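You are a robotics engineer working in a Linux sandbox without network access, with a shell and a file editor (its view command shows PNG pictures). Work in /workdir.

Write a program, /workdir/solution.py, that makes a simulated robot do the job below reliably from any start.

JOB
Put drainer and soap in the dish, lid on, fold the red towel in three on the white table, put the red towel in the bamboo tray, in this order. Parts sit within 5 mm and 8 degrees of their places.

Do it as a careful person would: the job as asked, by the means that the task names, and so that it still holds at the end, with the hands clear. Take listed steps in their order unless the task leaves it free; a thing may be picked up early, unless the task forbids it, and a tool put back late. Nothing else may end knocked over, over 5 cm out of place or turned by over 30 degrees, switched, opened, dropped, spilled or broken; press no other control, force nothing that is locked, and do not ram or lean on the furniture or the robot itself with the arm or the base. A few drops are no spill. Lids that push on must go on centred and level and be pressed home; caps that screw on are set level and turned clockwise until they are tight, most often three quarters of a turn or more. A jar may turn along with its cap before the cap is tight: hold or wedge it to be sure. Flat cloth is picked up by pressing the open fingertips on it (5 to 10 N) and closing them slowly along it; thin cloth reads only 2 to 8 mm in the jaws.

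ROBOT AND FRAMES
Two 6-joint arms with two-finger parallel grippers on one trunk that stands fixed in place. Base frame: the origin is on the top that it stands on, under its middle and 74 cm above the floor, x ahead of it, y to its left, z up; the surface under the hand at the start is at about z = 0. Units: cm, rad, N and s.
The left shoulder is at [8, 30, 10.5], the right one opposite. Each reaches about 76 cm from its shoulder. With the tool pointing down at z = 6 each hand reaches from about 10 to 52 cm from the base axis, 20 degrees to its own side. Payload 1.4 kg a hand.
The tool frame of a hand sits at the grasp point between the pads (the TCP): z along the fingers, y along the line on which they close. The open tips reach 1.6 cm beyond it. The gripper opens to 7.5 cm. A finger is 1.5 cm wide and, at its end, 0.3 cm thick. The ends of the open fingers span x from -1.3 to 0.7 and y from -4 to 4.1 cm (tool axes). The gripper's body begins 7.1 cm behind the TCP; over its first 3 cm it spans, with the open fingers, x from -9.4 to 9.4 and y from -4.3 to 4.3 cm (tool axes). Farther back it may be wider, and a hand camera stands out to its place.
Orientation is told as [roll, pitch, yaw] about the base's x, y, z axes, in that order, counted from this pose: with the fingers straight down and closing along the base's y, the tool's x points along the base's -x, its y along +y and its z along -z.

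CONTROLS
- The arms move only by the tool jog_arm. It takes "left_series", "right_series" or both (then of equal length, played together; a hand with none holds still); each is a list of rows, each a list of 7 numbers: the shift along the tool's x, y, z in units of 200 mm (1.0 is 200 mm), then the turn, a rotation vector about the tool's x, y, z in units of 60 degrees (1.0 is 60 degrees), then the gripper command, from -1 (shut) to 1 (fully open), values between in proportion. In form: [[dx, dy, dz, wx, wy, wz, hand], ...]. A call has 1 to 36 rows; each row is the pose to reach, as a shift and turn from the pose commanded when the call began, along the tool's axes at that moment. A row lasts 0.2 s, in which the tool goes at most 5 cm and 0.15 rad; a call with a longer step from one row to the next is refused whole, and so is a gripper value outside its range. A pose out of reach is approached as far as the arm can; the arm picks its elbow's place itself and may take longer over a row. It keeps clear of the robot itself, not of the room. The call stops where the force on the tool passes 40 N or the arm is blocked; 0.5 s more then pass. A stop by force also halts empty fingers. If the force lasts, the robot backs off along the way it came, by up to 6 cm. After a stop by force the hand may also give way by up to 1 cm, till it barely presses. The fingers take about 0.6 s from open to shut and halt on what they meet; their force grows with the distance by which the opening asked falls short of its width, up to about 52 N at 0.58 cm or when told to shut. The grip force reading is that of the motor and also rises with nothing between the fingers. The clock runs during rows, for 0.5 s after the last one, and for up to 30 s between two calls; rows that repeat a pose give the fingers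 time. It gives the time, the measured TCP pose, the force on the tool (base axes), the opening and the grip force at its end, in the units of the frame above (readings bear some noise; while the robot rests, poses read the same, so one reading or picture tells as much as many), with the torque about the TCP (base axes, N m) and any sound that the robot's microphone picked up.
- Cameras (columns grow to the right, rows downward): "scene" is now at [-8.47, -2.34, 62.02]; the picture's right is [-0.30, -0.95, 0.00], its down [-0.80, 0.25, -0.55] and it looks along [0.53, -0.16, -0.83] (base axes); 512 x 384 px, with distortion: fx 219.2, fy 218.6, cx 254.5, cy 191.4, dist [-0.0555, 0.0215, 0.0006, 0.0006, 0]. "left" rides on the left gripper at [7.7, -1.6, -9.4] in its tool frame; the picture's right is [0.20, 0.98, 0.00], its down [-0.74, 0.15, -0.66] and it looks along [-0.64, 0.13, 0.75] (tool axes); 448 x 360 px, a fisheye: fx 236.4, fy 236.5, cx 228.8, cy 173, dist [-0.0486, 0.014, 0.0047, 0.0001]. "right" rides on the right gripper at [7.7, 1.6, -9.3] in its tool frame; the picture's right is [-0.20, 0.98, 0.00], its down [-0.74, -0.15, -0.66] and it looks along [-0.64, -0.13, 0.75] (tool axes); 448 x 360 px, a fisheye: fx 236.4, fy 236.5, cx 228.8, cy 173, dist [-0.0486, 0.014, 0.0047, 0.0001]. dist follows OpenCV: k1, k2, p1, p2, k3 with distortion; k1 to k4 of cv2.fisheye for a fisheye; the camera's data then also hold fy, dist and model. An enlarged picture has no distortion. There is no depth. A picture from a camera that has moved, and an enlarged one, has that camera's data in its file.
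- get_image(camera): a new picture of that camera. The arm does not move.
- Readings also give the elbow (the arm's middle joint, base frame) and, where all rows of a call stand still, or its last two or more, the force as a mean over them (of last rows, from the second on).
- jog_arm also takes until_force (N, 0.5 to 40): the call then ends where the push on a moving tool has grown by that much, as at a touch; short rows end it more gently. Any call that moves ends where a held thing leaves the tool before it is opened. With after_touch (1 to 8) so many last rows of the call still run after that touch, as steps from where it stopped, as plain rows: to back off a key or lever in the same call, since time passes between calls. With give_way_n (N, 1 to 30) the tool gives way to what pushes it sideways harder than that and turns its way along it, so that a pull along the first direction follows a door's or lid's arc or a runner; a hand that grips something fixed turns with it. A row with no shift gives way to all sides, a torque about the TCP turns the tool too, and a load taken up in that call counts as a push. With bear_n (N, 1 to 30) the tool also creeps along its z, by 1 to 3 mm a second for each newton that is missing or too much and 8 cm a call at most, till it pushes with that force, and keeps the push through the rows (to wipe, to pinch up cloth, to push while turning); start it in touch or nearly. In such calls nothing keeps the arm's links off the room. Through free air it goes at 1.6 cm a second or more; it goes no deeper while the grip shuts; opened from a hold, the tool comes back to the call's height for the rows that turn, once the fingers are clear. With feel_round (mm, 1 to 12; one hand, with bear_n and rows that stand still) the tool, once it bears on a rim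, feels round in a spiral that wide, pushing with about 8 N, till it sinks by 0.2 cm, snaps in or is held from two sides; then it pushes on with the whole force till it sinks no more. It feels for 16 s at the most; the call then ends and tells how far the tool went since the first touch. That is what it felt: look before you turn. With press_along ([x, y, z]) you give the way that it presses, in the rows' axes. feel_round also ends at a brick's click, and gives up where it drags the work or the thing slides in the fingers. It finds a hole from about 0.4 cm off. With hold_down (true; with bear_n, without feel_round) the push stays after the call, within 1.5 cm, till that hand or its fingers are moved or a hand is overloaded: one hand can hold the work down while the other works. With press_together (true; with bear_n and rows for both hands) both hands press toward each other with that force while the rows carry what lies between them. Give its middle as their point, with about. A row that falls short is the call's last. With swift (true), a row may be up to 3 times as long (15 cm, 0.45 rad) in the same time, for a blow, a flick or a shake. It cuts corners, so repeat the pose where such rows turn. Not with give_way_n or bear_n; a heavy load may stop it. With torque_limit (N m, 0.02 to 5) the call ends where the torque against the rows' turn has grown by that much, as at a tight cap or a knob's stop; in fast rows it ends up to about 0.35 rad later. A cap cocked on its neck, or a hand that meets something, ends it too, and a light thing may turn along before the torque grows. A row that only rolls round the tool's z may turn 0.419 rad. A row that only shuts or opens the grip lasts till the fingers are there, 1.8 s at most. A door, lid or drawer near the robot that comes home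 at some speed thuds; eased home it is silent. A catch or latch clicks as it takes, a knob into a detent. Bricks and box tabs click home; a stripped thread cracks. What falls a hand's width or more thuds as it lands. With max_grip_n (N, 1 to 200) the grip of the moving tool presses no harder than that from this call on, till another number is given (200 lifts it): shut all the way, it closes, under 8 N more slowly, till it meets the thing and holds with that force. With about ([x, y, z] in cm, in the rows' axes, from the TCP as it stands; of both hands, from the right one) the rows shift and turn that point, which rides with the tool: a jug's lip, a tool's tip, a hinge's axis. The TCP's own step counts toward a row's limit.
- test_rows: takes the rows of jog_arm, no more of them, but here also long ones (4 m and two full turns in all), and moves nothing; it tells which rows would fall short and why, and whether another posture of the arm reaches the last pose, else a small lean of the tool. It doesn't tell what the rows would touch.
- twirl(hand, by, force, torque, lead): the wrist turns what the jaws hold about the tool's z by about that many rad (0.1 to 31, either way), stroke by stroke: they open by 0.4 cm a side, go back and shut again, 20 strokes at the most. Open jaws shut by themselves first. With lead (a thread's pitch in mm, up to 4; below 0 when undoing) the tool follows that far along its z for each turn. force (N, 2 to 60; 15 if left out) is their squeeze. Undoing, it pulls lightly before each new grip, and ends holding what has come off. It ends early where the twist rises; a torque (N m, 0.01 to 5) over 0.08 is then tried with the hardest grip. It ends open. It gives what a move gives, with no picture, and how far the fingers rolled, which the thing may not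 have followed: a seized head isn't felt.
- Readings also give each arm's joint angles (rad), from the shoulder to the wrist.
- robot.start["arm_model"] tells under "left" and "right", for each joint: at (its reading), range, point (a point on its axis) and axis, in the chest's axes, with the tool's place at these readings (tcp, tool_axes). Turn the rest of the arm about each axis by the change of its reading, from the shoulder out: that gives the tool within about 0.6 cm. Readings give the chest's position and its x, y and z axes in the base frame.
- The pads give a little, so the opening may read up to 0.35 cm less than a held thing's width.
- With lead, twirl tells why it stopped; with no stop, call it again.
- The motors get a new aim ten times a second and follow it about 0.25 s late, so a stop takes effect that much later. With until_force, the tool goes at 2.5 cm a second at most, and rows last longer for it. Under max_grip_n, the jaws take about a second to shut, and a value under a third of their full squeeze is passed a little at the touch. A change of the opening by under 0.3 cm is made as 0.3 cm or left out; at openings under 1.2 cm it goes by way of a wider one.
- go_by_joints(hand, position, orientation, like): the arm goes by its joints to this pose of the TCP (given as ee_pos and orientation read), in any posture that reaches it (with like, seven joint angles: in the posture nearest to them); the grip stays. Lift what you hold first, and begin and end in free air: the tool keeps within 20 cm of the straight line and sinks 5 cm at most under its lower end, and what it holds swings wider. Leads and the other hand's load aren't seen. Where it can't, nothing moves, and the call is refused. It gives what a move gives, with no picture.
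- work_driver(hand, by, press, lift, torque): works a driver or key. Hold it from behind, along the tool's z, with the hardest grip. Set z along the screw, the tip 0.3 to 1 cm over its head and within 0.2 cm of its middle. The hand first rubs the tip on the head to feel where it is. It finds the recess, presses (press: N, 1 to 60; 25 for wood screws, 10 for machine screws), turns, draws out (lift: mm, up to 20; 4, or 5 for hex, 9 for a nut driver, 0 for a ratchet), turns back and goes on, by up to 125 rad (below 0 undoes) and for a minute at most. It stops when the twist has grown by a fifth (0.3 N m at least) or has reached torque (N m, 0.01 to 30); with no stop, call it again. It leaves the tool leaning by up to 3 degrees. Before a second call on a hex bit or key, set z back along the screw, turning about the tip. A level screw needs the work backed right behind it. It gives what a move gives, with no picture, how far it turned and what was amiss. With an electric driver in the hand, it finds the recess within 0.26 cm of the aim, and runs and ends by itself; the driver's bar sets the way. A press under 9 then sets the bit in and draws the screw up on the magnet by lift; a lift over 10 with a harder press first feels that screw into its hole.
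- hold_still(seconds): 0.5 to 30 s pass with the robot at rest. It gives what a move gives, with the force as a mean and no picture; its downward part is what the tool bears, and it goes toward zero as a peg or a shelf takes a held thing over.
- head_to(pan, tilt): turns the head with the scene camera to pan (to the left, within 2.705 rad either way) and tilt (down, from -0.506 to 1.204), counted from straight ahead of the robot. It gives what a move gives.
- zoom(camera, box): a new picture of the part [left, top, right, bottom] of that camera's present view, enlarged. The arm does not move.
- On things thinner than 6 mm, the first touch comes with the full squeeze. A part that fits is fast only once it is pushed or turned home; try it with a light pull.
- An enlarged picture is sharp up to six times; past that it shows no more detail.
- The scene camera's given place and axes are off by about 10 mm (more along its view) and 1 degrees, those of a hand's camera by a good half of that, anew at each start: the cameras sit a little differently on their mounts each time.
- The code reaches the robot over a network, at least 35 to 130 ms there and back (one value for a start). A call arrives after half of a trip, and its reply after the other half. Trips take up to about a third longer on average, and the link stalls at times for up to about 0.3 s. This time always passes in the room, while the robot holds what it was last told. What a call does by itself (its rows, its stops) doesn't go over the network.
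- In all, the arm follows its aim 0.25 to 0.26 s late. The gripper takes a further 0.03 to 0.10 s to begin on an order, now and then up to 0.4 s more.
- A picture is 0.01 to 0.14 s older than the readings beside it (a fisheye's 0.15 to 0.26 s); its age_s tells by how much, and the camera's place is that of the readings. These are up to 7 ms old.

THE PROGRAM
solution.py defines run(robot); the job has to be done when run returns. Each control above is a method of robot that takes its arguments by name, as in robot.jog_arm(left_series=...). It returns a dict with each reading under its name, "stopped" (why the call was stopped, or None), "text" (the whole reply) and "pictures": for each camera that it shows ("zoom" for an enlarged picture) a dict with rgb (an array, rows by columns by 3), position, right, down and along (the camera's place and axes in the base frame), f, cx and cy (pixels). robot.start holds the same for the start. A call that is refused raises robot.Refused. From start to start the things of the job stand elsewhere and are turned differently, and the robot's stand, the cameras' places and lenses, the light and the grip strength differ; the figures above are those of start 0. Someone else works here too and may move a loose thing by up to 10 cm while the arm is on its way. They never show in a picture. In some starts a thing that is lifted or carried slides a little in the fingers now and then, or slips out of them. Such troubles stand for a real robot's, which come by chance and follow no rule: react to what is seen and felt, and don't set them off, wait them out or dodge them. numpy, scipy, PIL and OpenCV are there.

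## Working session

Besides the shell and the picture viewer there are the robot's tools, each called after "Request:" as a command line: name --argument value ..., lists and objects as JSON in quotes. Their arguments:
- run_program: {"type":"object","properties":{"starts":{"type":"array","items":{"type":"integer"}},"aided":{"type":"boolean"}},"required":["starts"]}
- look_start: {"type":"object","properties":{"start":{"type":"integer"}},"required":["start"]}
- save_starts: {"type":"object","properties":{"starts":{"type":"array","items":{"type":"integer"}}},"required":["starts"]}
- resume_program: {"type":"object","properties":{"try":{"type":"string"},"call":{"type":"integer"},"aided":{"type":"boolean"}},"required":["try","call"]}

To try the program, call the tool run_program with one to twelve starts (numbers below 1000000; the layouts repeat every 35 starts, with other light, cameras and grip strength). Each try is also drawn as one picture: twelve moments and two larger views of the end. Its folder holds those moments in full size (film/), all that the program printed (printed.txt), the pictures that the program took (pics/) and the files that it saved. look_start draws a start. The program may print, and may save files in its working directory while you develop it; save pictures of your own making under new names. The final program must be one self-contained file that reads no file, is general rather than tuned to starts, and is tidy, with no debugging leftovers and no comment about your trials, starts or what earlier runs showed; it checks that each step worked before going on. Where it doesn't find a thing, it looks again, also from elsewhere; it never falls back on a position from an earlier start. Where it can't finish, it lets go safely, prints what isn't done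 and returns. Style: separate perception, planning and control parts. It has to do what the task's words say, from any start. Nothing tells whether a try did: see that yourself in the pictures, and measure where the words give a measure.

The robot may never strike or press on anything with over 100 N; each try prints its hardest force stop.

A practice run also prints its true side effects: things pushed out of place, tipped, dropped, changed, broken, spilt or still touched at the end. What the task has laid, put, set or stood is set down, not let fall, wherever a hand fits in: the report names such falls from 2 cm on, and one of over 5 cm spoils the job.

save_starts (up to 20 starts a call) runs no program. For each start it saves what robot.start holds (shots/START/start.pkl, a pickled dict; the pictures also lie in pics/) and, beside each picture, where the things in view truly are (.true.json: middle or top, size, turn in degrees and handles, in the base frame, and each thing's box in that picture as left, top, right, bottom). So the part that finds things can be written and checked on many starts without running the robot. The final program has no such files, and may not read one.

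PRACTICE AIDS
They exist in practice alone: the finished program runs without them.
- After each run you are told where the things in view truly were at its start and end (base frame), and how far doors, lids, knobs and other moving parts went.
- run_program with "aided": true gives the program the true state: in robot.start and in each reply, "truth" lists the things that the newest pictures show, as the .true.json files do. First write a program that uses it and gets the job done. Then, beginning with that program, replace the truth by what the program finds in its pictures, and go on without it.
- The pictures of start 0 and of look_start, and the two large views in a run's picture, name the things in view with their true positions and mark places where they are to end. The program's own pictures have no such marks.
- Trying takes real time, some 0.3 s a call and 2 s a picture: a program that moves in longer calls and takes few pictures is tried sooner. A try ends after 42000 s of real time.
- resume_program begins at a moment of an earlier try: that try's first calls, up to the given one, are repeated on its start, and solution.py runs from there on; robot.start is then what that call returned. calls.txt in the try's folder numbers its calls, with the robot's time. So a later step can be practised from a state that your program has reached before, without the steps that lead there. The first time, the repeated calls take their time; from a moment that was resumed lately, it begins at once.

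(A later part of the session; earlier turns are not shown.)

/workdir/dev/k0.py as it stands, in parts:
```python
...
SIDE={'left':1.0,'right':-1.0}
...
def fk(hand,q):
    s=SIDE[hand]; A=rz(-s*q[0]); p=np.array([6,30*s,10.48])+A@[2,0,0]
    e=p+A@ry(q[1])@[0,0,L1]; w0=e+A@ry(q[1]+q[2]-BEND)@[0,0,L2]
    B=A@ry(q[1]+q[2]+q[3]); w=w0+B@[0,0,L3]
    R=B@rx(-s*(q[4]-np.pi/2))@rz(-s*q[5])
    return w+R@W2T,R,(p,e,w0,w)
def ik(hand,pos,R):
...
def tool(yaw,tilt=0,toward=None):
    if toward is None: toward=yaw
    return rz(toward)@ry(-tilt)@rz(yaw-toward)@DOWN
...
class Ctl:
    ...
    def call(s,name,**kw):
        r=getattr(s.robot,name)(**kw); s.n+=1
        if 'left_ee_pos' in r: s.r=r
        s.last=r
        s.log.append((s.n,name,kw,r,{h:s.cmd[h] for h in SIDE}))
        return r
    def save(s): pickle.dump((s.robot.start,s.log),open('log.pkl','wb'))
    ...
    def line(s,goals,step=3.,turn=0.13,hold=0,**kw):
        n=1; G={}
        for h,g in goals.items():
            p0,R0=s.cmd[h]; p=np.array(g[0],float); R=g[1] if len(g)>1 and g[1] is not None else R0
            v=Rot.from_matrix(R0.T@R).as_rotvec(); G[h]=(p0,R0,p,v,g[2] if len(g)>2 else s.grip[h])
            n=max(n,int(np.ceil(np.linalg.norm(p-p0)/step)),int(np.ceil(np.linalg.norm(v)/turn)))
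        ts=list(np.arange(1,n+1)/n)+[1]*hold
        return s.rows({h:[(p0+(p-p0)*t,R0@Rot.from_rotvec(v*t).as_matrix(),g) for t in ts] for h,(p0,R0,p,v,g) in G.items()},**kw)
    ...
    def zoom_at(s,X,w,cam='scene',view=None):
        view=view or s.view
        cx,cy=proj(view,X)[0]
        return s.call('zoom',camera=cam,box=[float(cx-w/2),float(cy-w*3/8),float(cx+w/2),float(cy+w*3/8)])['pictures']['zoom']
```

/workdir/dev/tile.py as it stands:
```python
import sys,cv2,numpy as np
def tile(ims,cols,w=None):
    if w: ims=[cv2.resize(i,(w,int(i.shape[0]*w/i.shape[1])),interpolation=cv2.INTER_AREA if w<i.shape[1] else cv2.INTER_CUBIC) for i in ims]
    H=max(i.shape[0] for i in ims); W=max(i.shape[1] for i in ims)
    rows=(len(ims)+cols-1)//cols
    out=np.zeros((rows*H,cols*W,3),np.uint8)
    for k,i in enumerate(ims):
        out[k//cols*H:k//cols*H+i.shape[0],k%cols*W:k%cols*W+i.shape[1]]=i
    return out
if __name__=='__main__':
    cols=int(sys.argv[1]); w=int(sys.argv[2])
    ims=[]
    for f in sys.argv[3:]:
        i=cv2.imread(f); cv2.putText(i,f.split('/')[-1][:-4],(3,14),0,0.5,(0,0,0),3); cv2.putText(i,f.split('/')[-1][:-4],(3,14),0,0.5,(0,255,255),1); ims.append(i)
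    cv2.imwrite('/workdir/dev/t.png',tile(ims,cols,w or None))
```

View /workdir/dev/t.png

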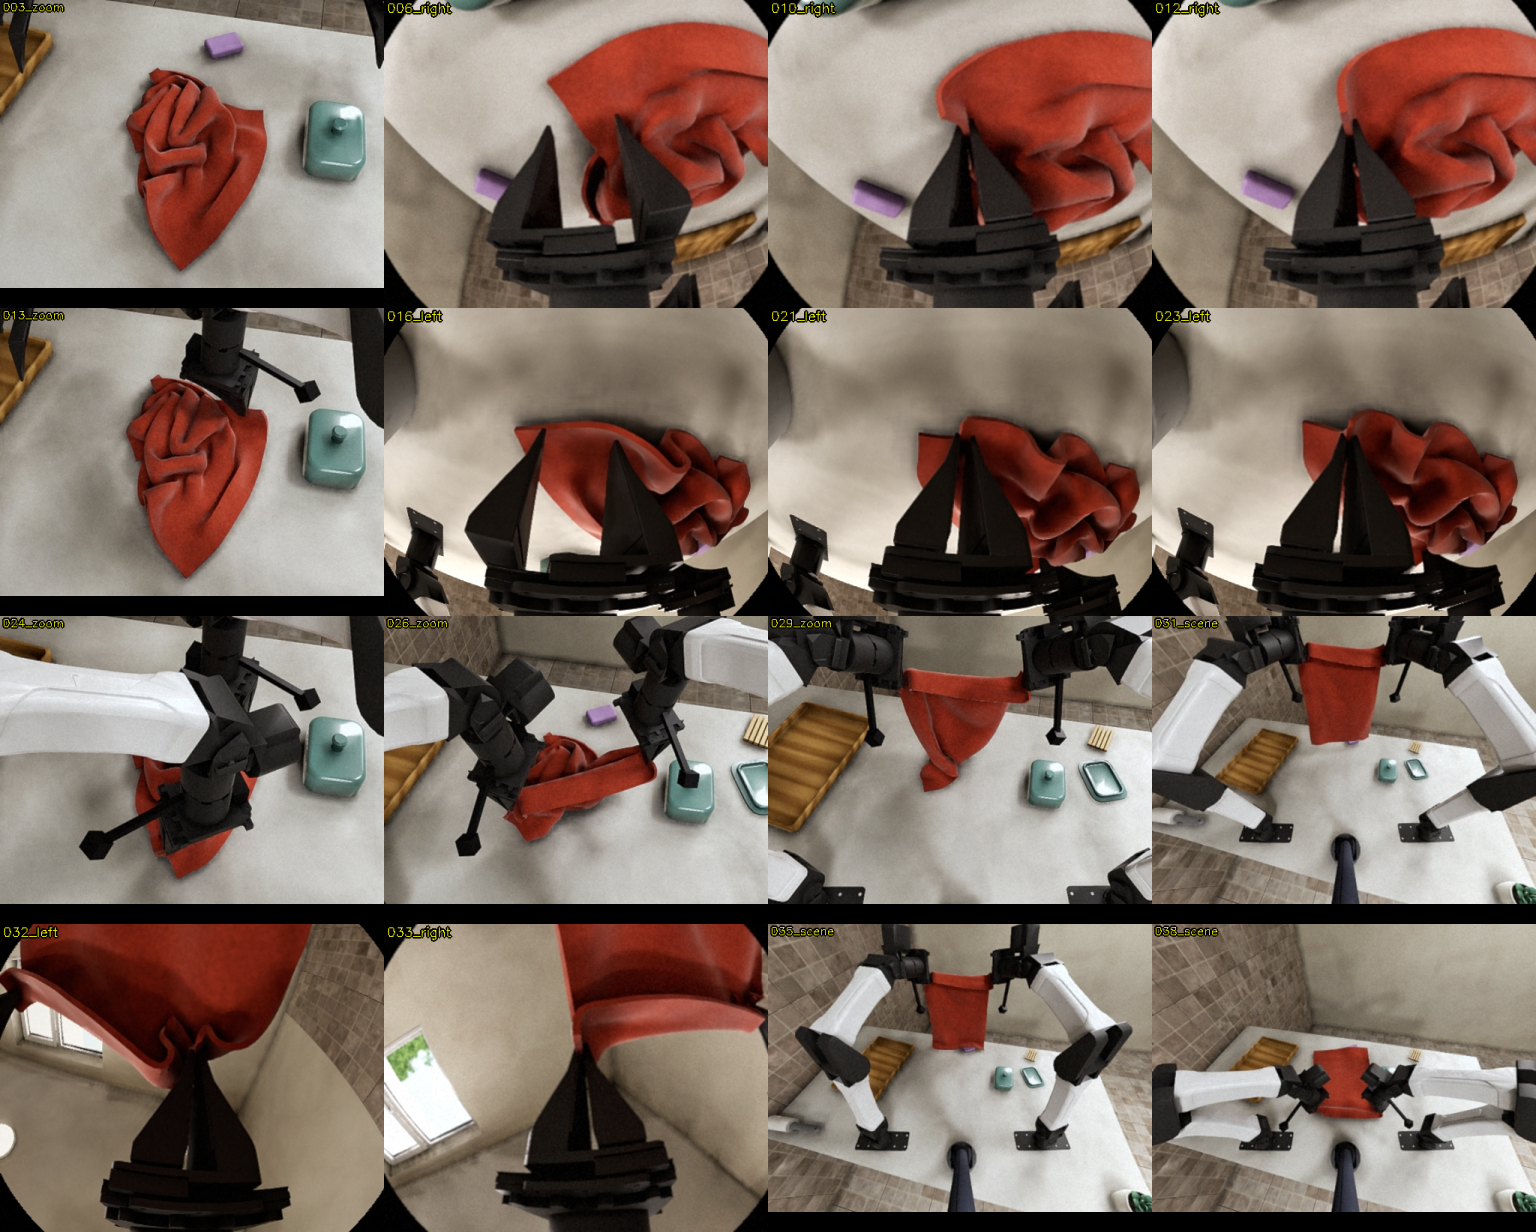

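View /workdir/runs/007_start34/film.png

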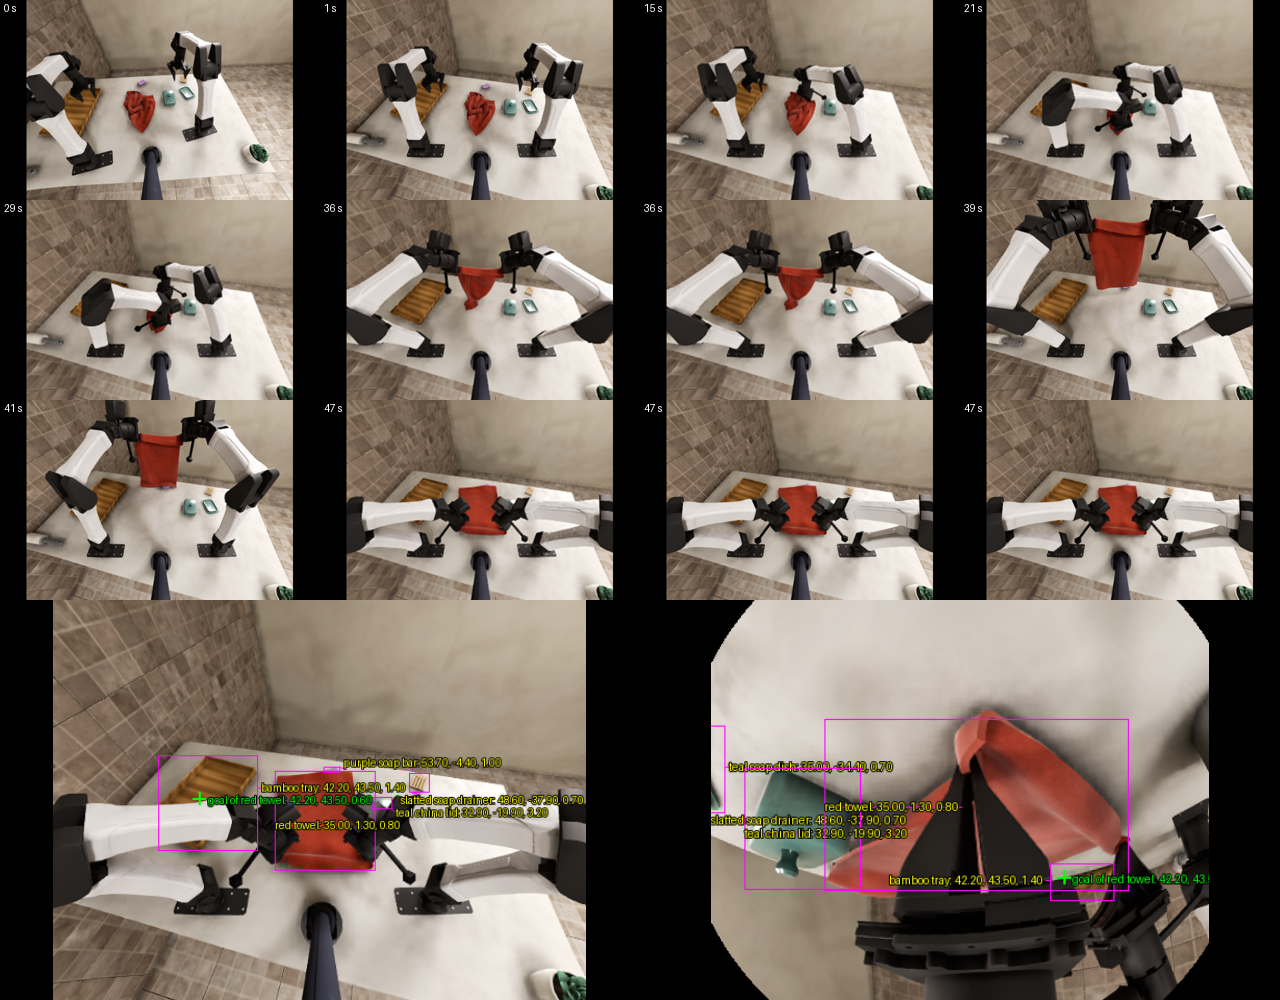

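```bash
cd /workdir
cat > dev/exp/e3.py <<'E'
def run(robot):
    c=Ctl(robot); c.last=robot.start
    c.call('head_to',pan=0,tilt=1.0)
    c.line({h:(np.array([c.cmd[h][0][0],c.cmd[h][0][1],16]),tool(0,0.3,np.arctan2(c.cmd[h][0][1]-30*SIDE[h],c.cmd[h][0][0]-6))) for h in SIDE})
    c.line({h:fk(h,[0,-0.5,1.55,0.9,np.pi/2,0])[:2] for h in SIDE},step=4.5)
    c.view=c.call('get_image',camera='scene')['pictures']['scene']
    T={t['name']:t for t in c.last['truth']}
    for X in ([6,-30,0],[6,30,0]): c.zoom_at(X,96)
    for k,w in (('dish',80),('drainer',80),('soap bar',80),('lid',80),('towel',130),('towel',260),('bamboo tray',170)):
        t=next((t for n,t in T.items() if k in n and 'centre' in t),None)
        if t: c.zoom_at(t['centre'],w)
        else: print('missing',k)
    c.save()
E
cat dev/k0.py dev/exp/e3.py > solution.py
```

```text
(no output)
```

Request:
run_program --starts '[0,1,2,3,4,5,6,7,8,9,10,11]' --aided true

```text
start 0: the program ran to its end; ended at 5 s after 13 calls; force stops 0; side effects: none; picture: runs/008_start0/film.png
truly, at the start (base frame, cm): teal soap dish middle [36.2, -34.8, 0.7], turned 57.0 degrees; slatted soap drainer middle [46.4, -19.6, 0.7], turned 160.0 degrees; purple soap bar middle [35.4, -11.2, 1.0], turned -110.0 degrees; teal china lid middle [18.6, -16.9, 3.2], turned -149.0 degrees; red towel middle [43.0, 4.0, 1.8], its own corners [[56.0, 10.4, 0.3], [40.1, 10.7, 0.3], [22.4, 2.6, 0.5], [48.8, -9.4, 0.3]], 33% lying open; white table top [31.8, 7.7, 0.0], turned 76.0 degrees; bamboo tray inside top [47.2, 46.7, 0.6], turned 97.0 degrees; bamboo tray middle [47.2, 46.7, 1.4], turned 97.0 degrees
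truly, at the end (base frame, cm): teal soap dish middle [36.2, -34.8, 0.7], turned 57.0 degrees; slatted soap drainer middle [46.4, -19.6, 0.7], turned 160.0 degrees; purple soap bar middle [35.4, -11.2, 1.0], turned -110.0 degrees; teal china lid middle [18.6, -16.9, 3.2], turned -149.0 degrees; red towel middle [43.0, 4.0, 1.8], its own corners [[56.0, 10.4, 0.3], [40.1, 10.7, 0.3], [22.4, 2.6, 0.5], [48.8, -9.4, 0.3]], 33% lying open; white table top [31.8, 7.7, 0.0], turned 76.0 degrees; bamboo tray inside top [47.2, 46.7, 0.6], turned 97.0 degrees; bamboo tray middle [47.2, 46.7, 1.4], turned 97.0 degrees

start 1: the program ran to its end; ended at 5 s after 12 calls; force stops 0; side effects: none; picture: runs/008_start1/film.png
truly, at the start (base frame, cm): teal soap dish middle [29.5, -15.7, 0.7], turned 160.0 degrees; slatted soap drainer middle [28.7, 4.7, 0.7], turned 119.0 degrees; purple soap bar middle [47.3, -7.7, 1.0], turned 30.0 degrees; teal china lid middle [14.7, 13.3, 3.2], turned -87.0 degrees; red towel middle [52.7, 8.2, 2.0], its own corners [[66.3, 2.8, 0.7], [55.3, 14.6, 0.3], [37.9, 21.7, 1.7], [48.6, -3.7, 0.3]], 29% lying open; white table top [45.7, 22.0, 0.0], turned 32.0 degrees; bamboo tray inside top [78.5, 42.1, 0.6], turned 44.0 degrees; bamboo tray middle [78.5, 42.1, 1.4], turned 44.0 degrees
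truly, at the end (base frame, cm): teal soap dish middle [29.5, -15.7, 0.7], turned 160.0 degrees; slatted soap drainer middle [28.7, 4.7, 0.7], turned 119.0 degrees; purple soap bar middle [47.3, -7.7, 1.0], turned 30.0 degrees; teal china lid middle [14.7, 13.3, 3.2], turned -87.0 degrees; red towel middle [52.7, 8.2, 2.0], its own corners [[66.3, 2.8, 0.7], [55.3, 14.6, 0.3], [37.9, 21.7, 1.7], [48.6, -3.7, 0.3]], 29% lying open; white table top [45.7, 22.0, 0.0], turned 32.0 degrees; bamboo tray inside top [78.5, 42.1, 0.6], turned 44.0 degrees
missing bamboo tray

start 2: the program ran to its end; ended at 5 s after 12 calls; force stops 0; side effects: none; picture: runs/008_start2/film.png
truly, at the start (base frame, cm): teal soap dish middle [20.4, -21.2, 0.7], turned -87.0 degrees; slatted soap drainer middle [21.9, 5.6, 0.7], turned 129.0 degrees; purple soap bar middle [42.7, -1.4, 1.0], turned -75.0 degrees; teal china lid middle [10.0, -7.6, 3.2], turned -128.0 degrees; red towel middle [35.0, 20.1, 2.0], its own corners [[46.5, 28.5, 2.3], [32.3, 26.8, 0.3], [16.9, 23.0, 4.4], [39.8, 7.5, 0.3]], 29% lying open; white table top [27.0, 24.4, 0.0], turned 56.0 degrees; bamboo tray inside top [55.7, 54.8, 0.6], turned 52.0 degrees; bamboo tray middle [55.7, 54.8, 1.4], turned 52.0 degrees
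truly, at the end (base frame, cm): teal soap dish middle [20.4, -21.2, 0.7], turned -87.0 degrees; slatted soap drainer middle [21.9, 5.6, 0.7], turned 129.0 degrees; purple soap bar middle [42.7, -1.4, 1.0], turned -75.0 degrees; teal china lid middle [10.0, -7.6, 3.2], turned -128.0 degrees; red towel middle [35.0, 20.1, 2.0], its own corners [[46.5, 28.5, 2.3], [32.3, 26.8, 0.3], [16.9, 23.0, 4.4], [39.8, 7.5, 0.3]], 29% lying open; white table top [27.0, 24.4, 0.0], turned 56.0 degrees; bamboo tray inside top [55.7, 54.8, 0.6], turned 52.0 degrees
missing bamboo tray

start 3: the program ran to its end; ended at 5 s after 13 calls; force stops 0; side effects: none; picture: runs/008_start3/film.png
truly, at the start (base frame, cm): teal soap dish middle [30.4, -19.6, 0.7], turned 174.0 degrees; slatted soap drainer middle [43.7, -16.0, 0.7], turned 56.0 degrees; purple soap bar middle [50.6, -0.8, 1.0], turned -154.0 degrees; teal china lid middle [48.5, -35.7, 3.2], turned 175.0 degrees; red towel middle [35.9, 7.8, 2.0], its own corners [[48.0, 16.0, 0.9], [32.0, 13.4, 0.3], [16.5, 4.5, 2.7], [43.4, -2.6, 0.3]], 29% lying open; white table top [24.8, 5.7, 0.0], turned 89.0 degrees; bamboo tray inside top [37.3, 33.7, 0.6], turned 97.0 degrees; bamboo tray middle [37.3, 33.7, 1.4], turned 97.0 degrees
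truly, at the end (base frame, cm): teal soap dish middle [30.4, -19.6, 0.7], turned 174.0 degrees; slatted soap drainer middle [43.7, -16.0, 0.7], turned 56.0 degrees; purple soap bar middle [50.6, -0.8, 1.0], turned -154.0 degrees; teal china lid middle [48.5, -35.7, 3.2], turned 175.0 degrees; red towel middle [35.9, 7.8, 2.0], its own corners [[48.0, 16.0, 0.9], [32.0, 13.4, 0.3], [16.5, 4.5, 2.7], [43.4, -2.6, 0.3]], 29% lying open; white table top [24.8, 5.7, 0.0], turned 89.0 degrees; bamboo tray inside top [37.3, 33.7, 0.6], turned 97.0 degrees; bamboo tray middle [37.3, 33.7, 1.4], turned 97.0 degrees

start 4: the program ran to its end; ended at 6 s after 13 calls; force stops 0; side effects: none; picture: runs/008_start4/film.png
truly, at the start (base frame, cm): teal soap dish middle [34.1, -27.7, 0.7], turned 71.0 degrees; slatted soap drainer middle [32.9, -40.6, 0.7], turned -3.0 degrees; purple soap bar middle [48.1, -9.6, 1.0], turned 65.0 degrees; teal china lid middle [17.7, -12.4, 3.2], turned -131.0 degrees; red towel middle [34.2, 5.8, 2.0], its own corners [[47.5, 10.2, 0.8], [32.1, 12.5, 0.3], [25.8, 12.1, 3.2], [38.1, -6.6, 0.3]], 27% lying open; white table top [26.8, 7.5, 0.0], turned 76.0 degrees; bamboo tray inside top [36.1, 45.9, 0.6], turned 88.0 degrees; bamboo tray middle [36.1, 45.9, 1.4], turned 88.0 degrees
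truly, at the end (base frame, cm): teal soap dish middle [34.1, -27.7, 0.7], turned 71.0 degrees; slatted soap drainer middle [32.9, -40.6, 0.7], turned -3.0 degrees; purple soap bar middle [48.1, -9.6, 1.0], turned 65.0 degrees; teal china lid middle [17.7, -12.4, 3.2], turned -131.0 degrees; red towel middle [34.2, 5.8, 2.0], its own corners [[47.5, 10.2, 0.8], [32.1, 12.5, 0.3], [25.8, 12.1, 3.2], [38.1, -6.6, 0.3]], 27% lying open; white table top [26.8, 7.5, 0.0], turned 76.0 degrees; bamboo tray inside top [36.1, 45.9, 0.6], turned 88.0 degrees; bamboo tray middle [36.1, 45.9, 1.4], turned 88.0 degrees

start 5: the program ran to its end; ended at 5 s after 13 calls; force stops 0; side effects: none; picture: runs/008_start5/film.png
truly, at the start (base frame, cm): teal soap dish middle [21.1, -16.4, 0.7], turned 158.0 degrees; slatted soap drainer middle [41.8, -44.5, 0.7], turned -177.0 degrees; purple soap bar middle [36.4, -21.0, 1.0], turned -88.0 degrees; teal china lid middle [50.3, -22.2, 3.2], turned 103.0 degrees; red towel middle [35.7, 5.6, 2.0], its own corners [[49.5, 8.9, 0.4], [34.1, 12.3, 0.3], [28.0, 11.3, 3.3], [37.4, -7.2, 0.3]], 26% lying open; white table top [30.7, 6.9, 0.0], turned 77.0 degrees; bamboo tray inside top [40.4, 37.5, 0.6], turned 59.0 degrees; bamboo tray middle [40.4, 37.5, 1.4], turned 59.0 degrees
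truly, at the end (base frame, cm): teal soap dish middle [21.1, -16.4, 0.7], turned 158.0 degrees; slatted soap drainer middle [41.8, -44.5, 0.7], turned -177.0 degrees; purple soap bar middle [36.4, -21.0, 1.0], turned -88.0 degrees; teal china lid middle [50.3, -22.2, 3.2], turned 103.0 degrees; red towel middle [35.7, 5.6, 2.0], its own corners [[49.5, 8.9, 0.4], [34.1, 12.3, 0.3], [28.0, 11.3, 3.3], [37.4, -7.2, 0.3]], 26% lying open; white table top [30.7, 6.9, 0.0], turned 77.0 degrees; bamboo tray inside top [40.4, 37.5, 0.6], turned 59.0 degrees; bamboo tray middle [40.4, 37.5, 1.4], turned 59.0 degrees

start 6: the program ran to its end; ended at 6 s after 13 calls; force stops 0; side effects: none; picture: runs/008_start6/film.png
truly, at the start (base frame, cm): teal soap dish middle [23.3, -24.7, 0.7], turned 15.0 degrees; slatted soap drainer middle [37.9, -11.5, 0.7], turned -37.0 degrees; purple soap bar middle [50.6, 2.7, 1.0], turned 177.0 degrees; teal china lid middle [19.2, -0.2, 3.2], turned 144.0 degrees; red towel middle [32.6, 15.6, 1.9], its own corners [[47.0, 16.3, 0.9], [33.4, 22.8, 0.3], [13.4, 22.6, 0.3], [31.3, 3.1, 0.3]], 31% lying open; white table top [25.2, 21.0, 0.0], turned 59.0 degrees; bamboo tray inside top [43.1, 44.3, 0.6], turned 58.0 degrees; bamboo tray middle [43.1, 44.3, 1.4], turned 58.0 degrees
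truly, at the end (base frame, cm): teal soap dish middle [23.3, -24.7, 0.7], turned 15.0 degrees; slatted soap drainer middle [37.9, -11.5, 0.7], turned -37.0 degrees; purple soap bar middle [50.6, 2.7, 1.0], turned 177.0 degrees; teal china lid middle [19.2, -0.2, 3.2], turned 144.0 degrees; red towel middle [32.6, 15.6, 1.9], its own corners [[47.0, 16.3, 0.9], [33.4, 22.8, 0.3], [13.4, 22.6, 0.3], [31.3, 3.1, 0.3]], 31% lying open; white table top [25.2, 21.0, 0.0], turned 59.0 degrees; bamboo tray inside top [43.1, 44.3, 0.6], turned 58.0 degrees; bamboo tray middle [43.1, 44.3, 1.4], turned 58.0 degrees

start 7: the program ran to its end; ended at 6 s after 13 calls; force stops 0; side effects: none; picture: runs/008_start7/film.png
truly, at the start (base frame, cm): teal soap dish middle [39.5, -22.0, 0.7], turned 25.0 degrees; slatted soap drainer middle [41.2, -43.0, 0.7], turned 160.0 degrees; purple soap bar middle [53.1, -18.9, 1.0], turned 2.0 degrees; teal china lid middle [21.5, -33.6, 3.2], turned -57.0 degrees; red towel middle [34.9, -0.7, 2.0], its own corners [[47.7, 5.5, 1.0], [32.0, 5.6, 0.3], [24.2, 4.8, 2.4], [38.8, -12.7, 0.3]], 26% lying open; white table top [30.5, -0.2, 0.0], turned 87.0 degrees; bamboo tray inside top [38.9, 30.7, 0.6], turned 80.0 degrees; bamboo tray middle [38.9, 30.7, 1.4], turned 80.0 degrees
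truly, at the end (base frame, cm): teal soap dish middle [39.5, -22.0, 0.7], turned 25.0 degrees; slatted soap drainer middle [41.2, -43.0, 0.7], turned 160.0 degrees; purple soap bar middle [53.1, -18.9, 1.0], turned 2.0 degrees; teal china lid middle [21.5, -33.6, 3.2], turned -57.0 degrees; red towel middle [34.9, -0.7, 2.0], its own corners [[47.7, 5.5, 1.0], [32.0, 5.6, 0.3], [24.2, 4.8, 2.4], [38.8, -12.7, 0.3]], 26% lying open; white table top [30.5, -0.2, 0.0], turned 87.0 degrees; bamboo tray inside top [38.9, 30.7, 0.6], turned 80.0 degrees; bamboo tray middle [38.9, 30.7, 1.4], turned 80.0 degrees

start 8: the program ran to its end; ended at 5 s after 13 calls; force stops 0; side effects: none; picture: runs/008_start8/film.png
truly, at the start (base frame, cm): teal soap dish middle [40.0, -35.6, 0.7], turned -63.0 degrees; slatted soap drainer middle [49.4, -17.3, 0.7], turned -95.0 degrees; purple soap bar middle [54.0, 3.2, 1.0], turned 107.0 degrees; teal china lid middle [19.5, -17.6, 3.2], turned 128.0 degrees; red towel middle [39.3, -0.1, 1.9], its own corners [[50.4, 9.5, 0.9], [34.7, 5.7, 0.3], [20.3, -6.9, 0.3], [48.5, -10.8, 0.3]], 33% lying open; white table top [29.0, 10.5, 0.0], turned 88.0 degrees; bamboo tray inside top [37.2, 37.8, 0.6], turned 90.0 degrees; bamboo tray middle [37.2, 37.8, 1.4], turned 90.0 degrees
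truly, at the end (base frame, cm): teal soap dish middle [40.0, -35.6, 0.7], turned -63.0 degrees; slatted soap drainer middle [49.4, -17.3, 0.7], turned -95.0 degrees; purple soap bar middle [54.0, 3.2, 1.0], turned 107.0 degrees; teal china lid middle [19.5, -17.6, 3.2], turned 128.0 degrees; red towel middle [39.3, -0.1, 1.9], its own corners [[50.4, 9.5, 0.9], [34.7, 5.7, 0.3], [20.3, -6.9, 0.3], [48.5, -10.8, 0.3]], 33% lying open; white table top [29.0, 10.5, 0.0], turned 88.0 degrees; bamboo tray inside top [37.2, 37.8, 0.6], turned 90.0 degrees; bamboo tray middle [37.2, 37.8, 1.4], turned 90.0 degrees

start 9: the program ran to its end; ended at 5 s after 13 calls; force stops 0; side effects: none; picture: runs/008_start9/film.png
truly, at the start (base frame, cm): teal soap dish middle [41.8, -15.7, 0.7], turned 109.0 degrees; slatted soap drainer middle [50.6, -37.3, 0.7], turned 159.0 degrees; purple soap bar middle [55.2, -19.0, 1.0], turned 115.0 degrees; teal china lid middle [25.2, -30.7, 3.2], turned -128.0 degrees; red towel middle [34.5, 7.0, 2.0], its own corners [[43.5, 17.7, 0.3], [29.3, 11.6, 0.3], [24.9, 7.8, 3.2], [45.0, -2.6, 0.3]], 28% lying open; white table top [28.2, 8.1, 0.0], turned 92.0 degrees; bamboo tray inside top [34.6, 44.5, 0.6], turned 87.0 degrees; bamboo tray middle [34.6, 44.5, 1.4], turned 87.0 degrees
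truly, at the end (base frame, cm): teal soap dish middle [41.8, -15.7, 0.7], turned 109.0 degrees; slatted soap drainer middle [50.6, -37.3, 0.7], turned 159.0 degrees; purple soap bar middle [55.2, -19.0, 1.0], turned 115.0 degrees; teal china lid middle [25.2, -30.7, 3.2], turned -128.0 degrees; red towel middle [34.5, 7.0, 2.0], its own corners [[43.5, 17.7, 0.3], [29.3, 11.6, 0.3], [24.9, 7.8, 3.2], [45.0, -2.6, 0.3]], 28% lying open; white table top [28.2, 8.1, 0.0], turned 92.0 degrees; bamboo tray inside top [34.6, 44.5, 0.6], turned 87.0 degrees; bamboo tray middle [34.6, 44.5, 1.4], turned 87.0 degrees

start 10: the program ran to its end; ended at 6 s after 13 calls; force stops 0; side effects: none; picture: runs/008_start10/film.png
truly, at the start (base frame, cm): teal soap dish middle [48.6, -33.4, 0.7], turned -10.0 degrees; slatted soap drainer middle [56.7, -14.0, 0.7], turned 60.0 degrees; purple soap bar middle [52.5, 6.5, 1.0], turned -20.0 degrees; teal china lid middle [25.7, -23.4, 3.2], turned -7.0 degrees; red towel middle [33.5, 8.6, 1.9], its own corners [[41.0, 21.0, 0.5], [27.5, 12.1, 0.3], [16.9, -1.7, 2.8], [44.5, 2.0, 0.3]], 28% lying open; white table top [25.1, 8.1, 0.0], turned 100.0 degrees; bamboo tray inside top [31.0, 43.9, 0.6], turned 109.0 degrees; bamboo tray middle [31.0, 43.9, 1.4], turned 109.0 degrees; succulent middle [8.0, -56.8, 5.3], turned 100.0 degrees
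truly, at the end (base frame, cm): teal soap dish middle [48.6, -33.4, 0.7], turned -10.0 degrees; slatted soap drainer middle [56.7, -14.0, 0.7], turned 60.0 degrees; purple soap bar middle [52.5, 6.5, 1.0], turned -20.0 degrees; teal china lid middle [25.7, -23.4, 3.2], turned -7.0 degrees; red towel middle [33.5, 8.6, 1.9], its own corners [[41.0, 21.0, 0.5], [27.5, 12.1, 0.3], [16.9, -1.7, 2.8], [44.5, 2.0, 0.3]], 28% lying open; white table top [25.1, 8.1, 0.0], turned 100.0 degrees; bamboo tray inside top [31.0, 43.9, 0.6], turned 109.0 degrees; bamboo tray middle [31.0, 43.9, 1.4], turned 109.0 degrees

start 11: the program ran to its end; ended at 7 s after 13 calls; force stops 0; side effects: none; picture: runs/008_start11/film.png
truly, at the start (base frame, cm): teal soap dish middle [34.6, -25.5, 0.7], turned 72.0 degrees; slatted soap drainer middle [49.2, -49.5, 0.7], turned -12.0 degrees; purple soap bar middle [45.3, -29.5, 1.0], turned -122.0 degrees; teal china lid middle [28.7, -46.7, 3.2], turned 32.0 degrees; red towel middle [35.5, -2.6, 2.0], its own corners [[44.3, 8.5, 0.7], [30.2, 1.8, 0.3], [24.2, -3.8, 3.5], [45.8, -10.3, 0.3]], 28% lying open; white table top [29.1, -3.2, 0.0], turned 84.0 degrees; bamboo tray inside top [37.8, 25.1, 0.6], turned 81.0 degrees; bamboo tray middle [37.8, 25.1, 1.4], turned 81.0 degrees; succulent middle [-5.5, -60.7, 5.3], turned 84.0 degrees
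truly, at the end (base frame, cm): teal soap dish middle [34.6, -25.5, 0.7], turned 72.0 degrees; slatted soap drainer middle [49.2, -49.5, 0.7], turned -12.0 degrees; purple soap bar middle [45.3, -29.5, 1.0], turned -122.0 degrees; teal china lid middle [28.7, -46.7, 3.2], turned 32.0 degrees; red towel middle [35.5, -2.6, 2.0], its own corners [[44.3, 8.5, 0.7], [30.2, 1.8, 0.3], [24.2, -3.8, 3.5], [45.8, -10.3, 0.3]], 28% lying open; white table top [29.1, -3.2, 0.0], turned 84.0 degrees; bamboo tray inside top [37.8, 25.1, 0.6], turned 81.0 degrees; bamboo tray middle [37.8, 25.1, 1.4], turned 81.0 degrees
```

```bash
cd /workdir; ls -l --time-style=full-iso runs/*/log.pkl | cut -c30-
```

```text
0871 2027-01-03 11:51:03.104793672 +0000 runs/006_start0/log.pkl
4009 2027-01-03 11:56:53.492810423 +0000 runs/007_start34/log.pkl
3775 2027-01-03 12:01:19.248823128 +0000 runs/008_start0/log.pkl
0554 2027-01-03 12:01:51.108824651 +0000 runs/008_start1/log.pkl
4183 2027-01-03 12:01:50.892824640 +0000 runs/008_start10/log.pkl
4620 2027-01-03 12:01:49.901543421 +0000 runs/008_start11/log.pkl
0585 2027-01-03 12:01:20.724823198 +0000 runs/008_start2/log.pkl
3776 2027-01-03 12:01:26.990168881 +0000 runs/008_start3/log.pkl
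3759 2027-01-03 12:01:49.960824596 +0000 runs/008_start4/log.pkl
3796 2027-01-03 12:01:27.099653824 +0000 runs/008_start5/log.pkl
3787 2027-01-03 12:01:23.016823308 +0000 runs/008_start6/log.pkl
3806 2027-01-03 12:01:27.025262263 +0000 runs/008_start7/log.pkl
3771 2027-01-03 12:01:41.620824197 +0000 runs/008_start8/log.pkl
3765 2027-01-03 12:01:46.206487065 +0000 runs/008_start9/log.pkl
```

```bash
cd /workdir; python3 - <<'E'
import pickle,cv2,sys
sys.path.insert(0,'dev')
from tile import tile
a=[];b=[]
for s in range(12):
    st,log=pickle.load(open(f'runs/008_start{s}/log.pkl','rb'))
    P=[p for l in log for p in l[3]['pictures'].values()]
    for L,k in ((a,0),(b,7)):
        im=P[k]['rgb'][:,:,::-1].copy(); cv2.putText(im,str(s),(5,25),0,0.9,(0,255,255),2); L.append(im)
cv2.imwrite('dev/t.png',tile([a[i] for i in (1,2,6,7,10,11)],3)); cv2.imwrite('dev/t2.png',tile([x[:,64:448] for x in b],4))
E
```

```text
(no output)
```

View /workdir/dev/t.png

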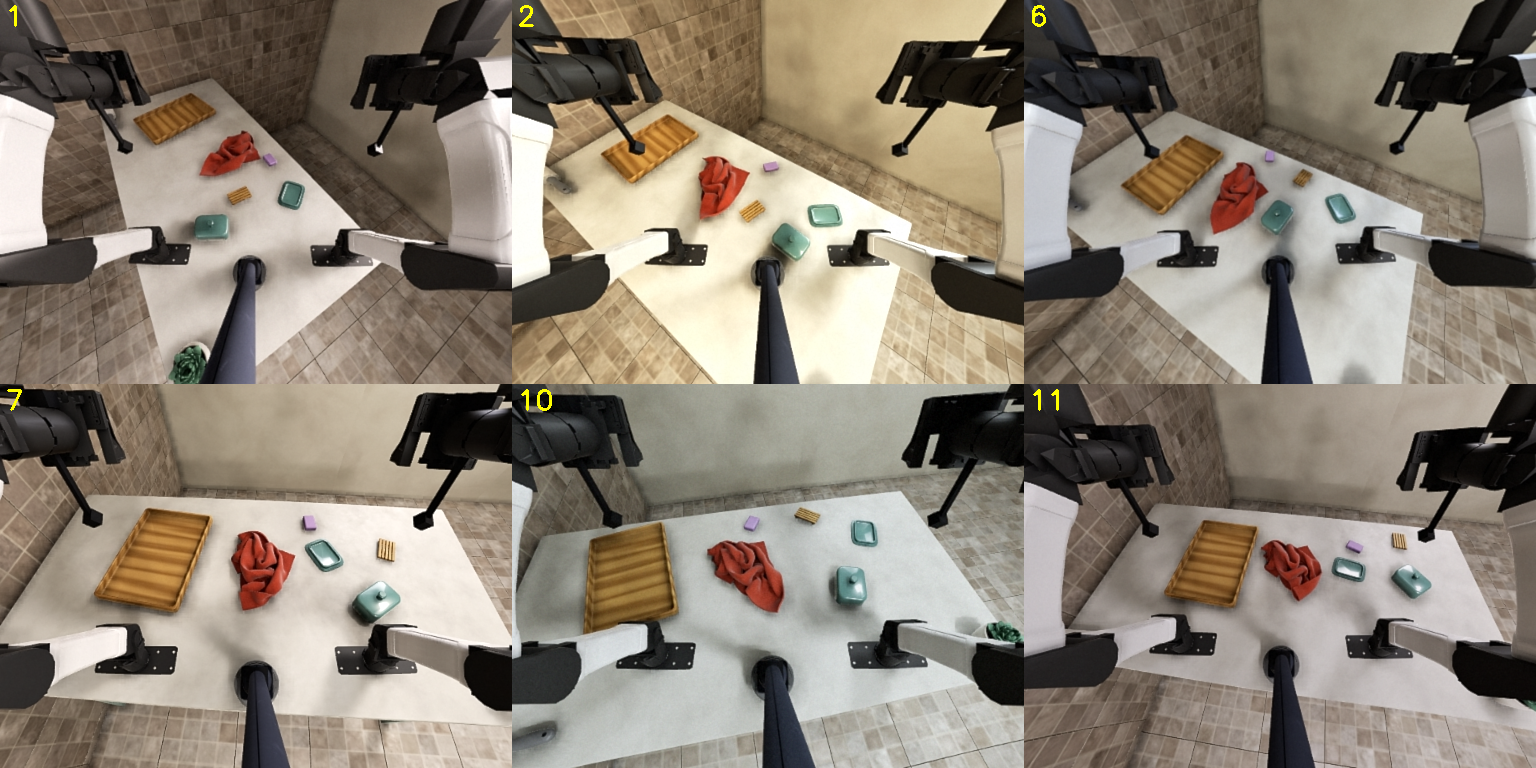

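View /workdir/dev/t2.png

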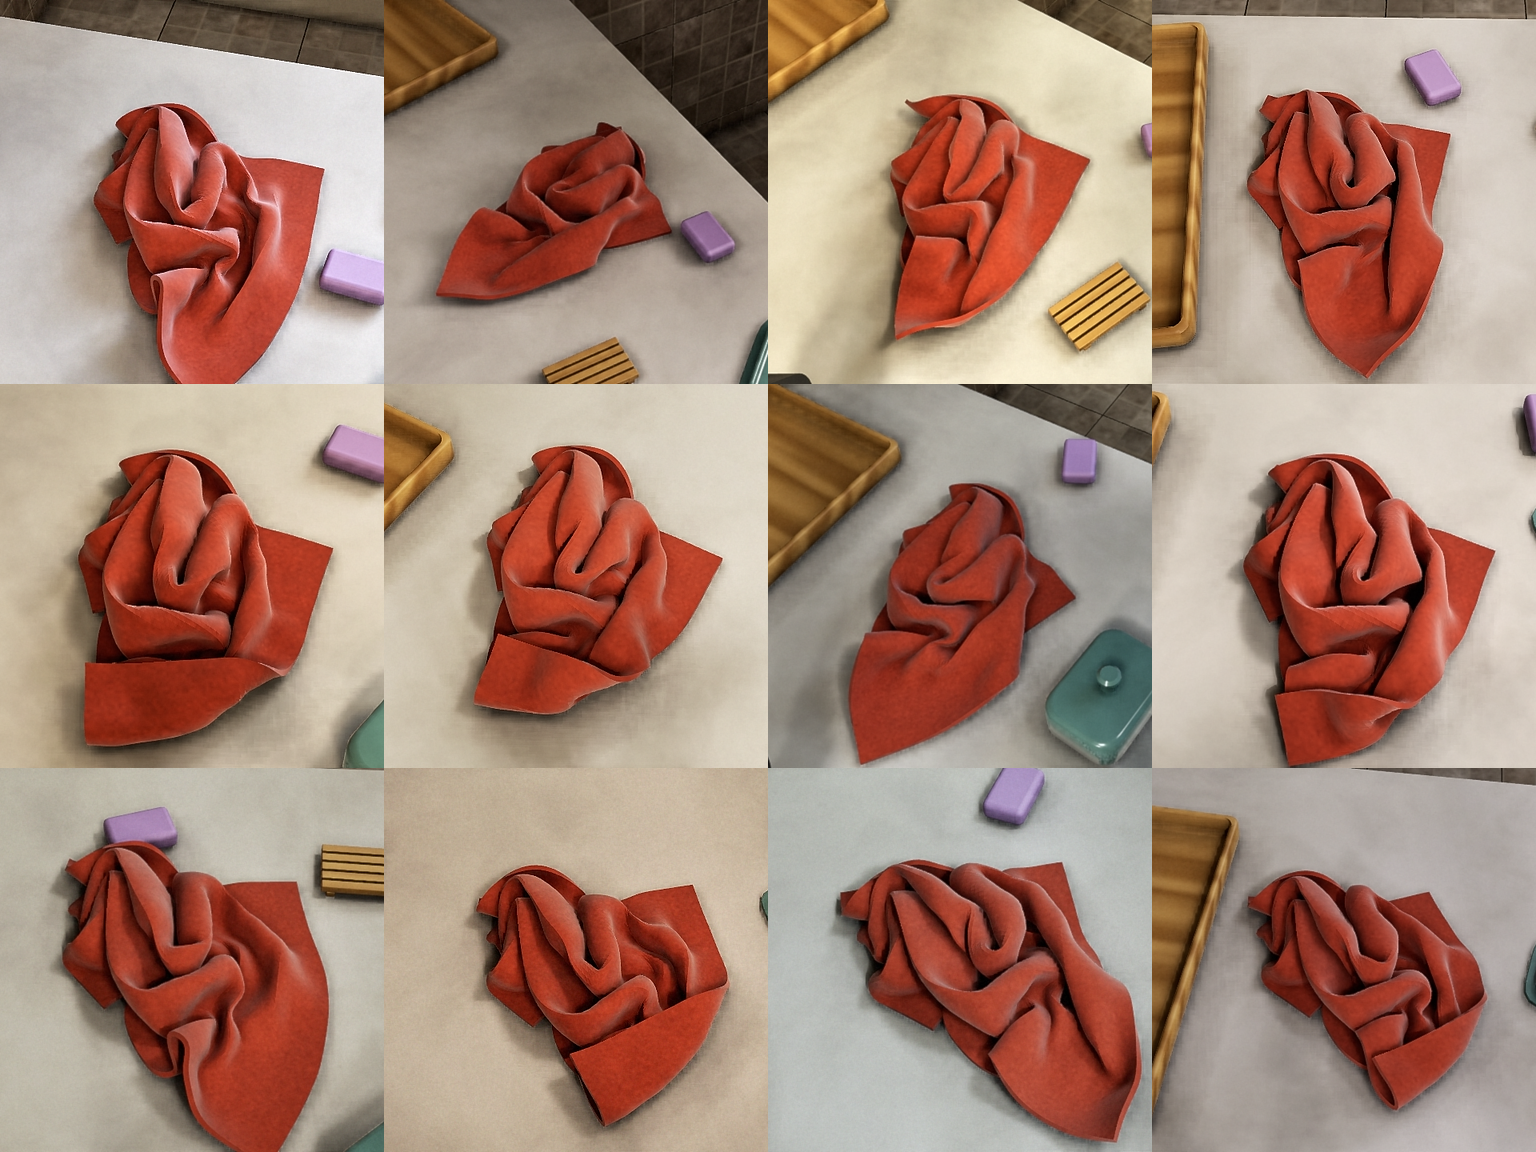

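```bash
cd /workdir; python3 - <<'E'
import pickle
st,log=pickle.load(open('runs/007_start34/log.pkl','rb'))
for n,name,kw,r,cmd in log:
    if 'time' in r and 'left_width' in r: print(n,name,r['time'],r['left_width'],r['left_gripper_force'],r['right_width'],r['right_gripper_force'],{k:([x[6] for x in v][-1] if 'series' in k else v) for k,v in kw.items() if k not in('position','orientation')})
E
```

```text
1 head_to 1.2 7.49 0.1 7.49 0.0 {'pan': 0, 'tilt': 0.9}
4 go_by_joints 2.6 7.49 0.1 7.49 0.0 {'hand': 'right'}
5 jog_arm 3.8 7.49 0.1 4.49 0.0 {'right_series': 0.19999999999999996}
7 jog_arm 5.6 7.49 0.0 4.49 0.1 {'right_series': 0.19999999999999996, 'until_force': 5}
8 jog_arm 14.7 7.49 0.0 0.47 8.8 {'right_series': -1.0, 'bear_n': 7}
10 jog_arm 16.0 7.49 0.0 0.43 4.8 {'right_series': -1.0}
13 go_by_joints 17.7 7.49 0.1 0.43 5.1 {'hand': 'left'}
14 jog_arm 18.8 4.49 0.1 0.43 5.3 {'left_series': 0.19999999999999996}
16 jog_arm 20.5 4.49 0.0 0.43 5.0 {'left_series': 0.19999999999999996, 'until_force': 5}
17 jog_arm 29.1 0.7 14.8 0.43 4.9 {'left_series': -1.0, 'bear_n': 7}
19 jog_arm 30.3 0.51 4.6 0.43 5.3 {'left_series': -1.0}
22 jog_arm 32.6 0.31 50.2 0.27 49.7 {'left_series': -1.0, 'right_series': -1.0}
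24 jog_arm 35.8 0.31 49.6 0.27 49.5 {'left_series': -1.0, 'right_series': -1.0}
26 jog_arm 38.6 0.31 50.7 0.27 49.5 {'left_series': -1.0, 'right_series': -1.0}
30 jog_arm 41.0 0.31 50.0 0.27 50.1 {'left_series': -1.0, 'right_series': -1.0}
32 jog_arm 47.1 0.31 50.2 0.27 50.2 {'left_series': -1.0, 'right_series': -1.0}
```

```bash
cd /workdir; cat >> dev/k0.py <<'E'
def jac(h,q):
    p,R,_=fk(h,q); J=np.zeros((6,6))
    for i in range(6):
        d=q.copy(); d[i]+=1e-5; p2,R2,_=fk(h,d)
        J[:3,i]=(p2-p)/1e-5/100; J[3:,i]=Rot.from_matrix(R2@R.T).as_rotvec()/1e-5
    return J
E
cat > dev/t2.py <<'E'
exec(open('/workdir/dev/k0.py').read())
import matplotlib
E
cat > dev/t2.py <<'E'
exec(open('/workdir/dev/k0.py').read())
st,log=pickle.load(open('runs/006_start0/log.pkl','rb'))
h='right';D=[];T=[]
for n,name,kw,r,cmd in log:
    if name in('jog_arm','go_by_joints') and n!=27:
        q=np.delete(r[h+'_joint angles'],2); qc=ik(h,*cmd[h])
        tau=jac(h,q).T@np.r_[r[h+'_wrist_force'],r[h+'_ft_torque']]
        D.append(q-qc);T.append(tau)
D=np.array(D);T=np.array(T)
for j in range(6):
    A=np.c_[D[:,j],np.ones(len(D))]; x,res,_,_=np.linalg.lstsq(A,T[:,j],rcond=None)
    print(j,x.round(2),np.std(T[:,j]-A@x).round(3),np.std(T[:,j]).round(3),np.percentile(D[:,j],[2,15,50,85,98]).round(4))
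print(np.c_[D*1000,T][:20].round(2))
E
python3 dev/t2.py
```

```text
0 [3.212e+01 1.000e-02] 0.185 0.238 [-0.0064 -0.0052  0.0018  0.0062  0.0072]
1 [-17.85   0.18] 0.446 0.483 [-0.0151 -0.0116  0.0087  0.0133  0.0161]
2 [91.21 -0.12] 0.999 1.284 [-0.0105 -0.0094 -0.0017  0.0122  0.0161]
3 [-23.12  -0.12] 0.883 0.902 [-0.0137 -0.0087 -0.0014  0.0095  0.014 ]
4 [-1.197e+01 -1.000e-02] 0.12 0.125 [-0.0049 -0.0038  0.0022  0.0022  0.0022]
5 [ 1.004e+01 -1.000e-02] 0.092 0.107 [-0.0093 -0.0038  0.003   0.0072  0.0087]
[[ 6.200e-01  1.333e+01 -8.430e+00  5.510e+00 -6.800e+00  7.000e+00
  -0.000e+00 -6.900e-01 -2.540e+00 -1.760e+00 -9.000e-02  1.000e-01]
 [-2.430e+00  1.506e+01 -8.660e+00  1.001e+01 -3.800e+00  6.950e+00
   3.800e-01 -1.500e-01 -1.010e+00 -8.100e-01 -2.000e-01 -5.000e-02]
 [ 6.670e+00  8.060e+00 -1.660e+00  8.010e+00 -1.800e+00 -7.950e+00
   2.000e-01  3.900e-01  4.000e-01  1.000e-01 -8.000e-02  1.000e-02]
 [-6.380e+00 -1.167e+01 -9.960e+00  1.303e+01 -1.800e+00  3.000e+00
  -9.000e-02 -4.400e-01 -4.500e-01  0.000e+00  1.000e-02  6.000e-02]
 [-4.380e+00  1.561e+01  7.840e+00 -8.040e+00 -3.800e+00  3.000e+00
  -3.600e-01  7.900e-01  7.600e-01 -5.000e-02  1.200e-01 -2.000e-02]
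 [ 2.440e+00 -1.513e+01  1.221e+01 -1.268e+01 -4.800e+00  7.390e+00
  -1.900e-01  4.400e-01  1.010e+00  8.600e-01 -1.000e-01  2.300e-01]
 [ 6.650e+00 -6.130e+00  3.210e+00 -1.680e+00 -1.800e+00 -2.390e+00
   5.500e-01  1.380e+00  3.000e+00  2.440e+00  8.000e-02 -5.000e-01]
 [-3.960e+00 -1.358e+01 -1.000e+01  1.299e+01 -1.800e+00  2.000e+00
  -1.900e-01  4.900e-01  1.950e+00  1.900e+00 -2.000e-02  7.000e-02]
 [ 7.000e-02  1.586e+01  1.011e+01  4.300e-01 -3.800e+00 -3.000e+00
   0.000e+00 -3.500e-01 -1.730e+00 -1.450e+00 -6.000e-02 -7.000e-02]
 [-6.080e+00  1.606e+01 -1.045e+01  7.800e+00 -4.800e+00  5.850e+00
  -1.600e-01  1.300e-01 -1.500e-01 -2.500e-01  6.000e-02  1.000e-02]
 [ 7.230e+00  1.406e+01 -4.450e+00  5.800e+00 -1.800e+00 -1.850e+00
   2.400e-01 -9.000e-02 -3.500e-01 -2.700e-01 -1.100e-01 -4.000e-02]
 [-4.930e+00 -1.206e+01 -5.540e+00  1.400e+01 -1.800e+00  3.000e+00
  -5.700e-01  1.700e-01  1.440e+00  1.290e+00  2.800e-01  1.000e-02]
 [-3.930e+00  1.306e+01  9.990e+00 -1.364e+01 -1.800e+00  3.000e+00
  -1.000e-02  9.000e-01  9.600e-01  2.100e-01 -1.000e-02 -1.000e-02]
 [-5.850e+00  1.059e+01 -1.046e+01  5.280e+00 -4.800e+00 -1.000e+01
  -1.400e-01 -1.600e-01 -1.560e+00 -1.140e+00  1.900e-01 -1.300e-01]
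 [-7.800e+00  8.730e+00 -1.031e+01 -1.301e+01 -4.800e+00  4.060e+00
  -3.100e-01 -1.100e-01 -5.900e-01 -5.100e-01  3.000e-01 -7.000e-02]
 [ 6.090e+00  8.730e+00 -4.310e+00 -1.101e+01 -3.800e+00 -4.060e+00
  -8.000e-02 -3.400e-01 -1.120e+00 -5.400e-01  1.000e-02  1.000e-02]
 [-5.850e+00 -9.920e+00 -8.130e+00  1.046e+01 -1.800e+00  9.000e+00
  -2.800e-01 -2.200e-01 -8.000e-02  4.300e-01  1.500e-01  1.000e-02]
 [-5.850e+00 -5.320e+00  1.282e+01 -1.109e+01 -3.800e+00  7.000e+00
  -1.900e-01  3.800e-01  8.200e-01 -2.000e-02  1.200e-01 -1.000e-02]
 [ 2.170e+00 -1.541e+01  1.606e+01 -1.250e+00  2.000e-01 -8.300e-01
   2.400e-01  8.200e-01  2.300e+00  1.500e+00  1.000e-02 -1.300e-01]
 [ 1.810e+00 -1.377e+01  1.474e+01 -3.560e+00  2.200e+00  8.100e-01
   3.500e-01  2.900e-01  1.030e+00  7.700e-01 -1.100e-01 -2.000e-02]]
```

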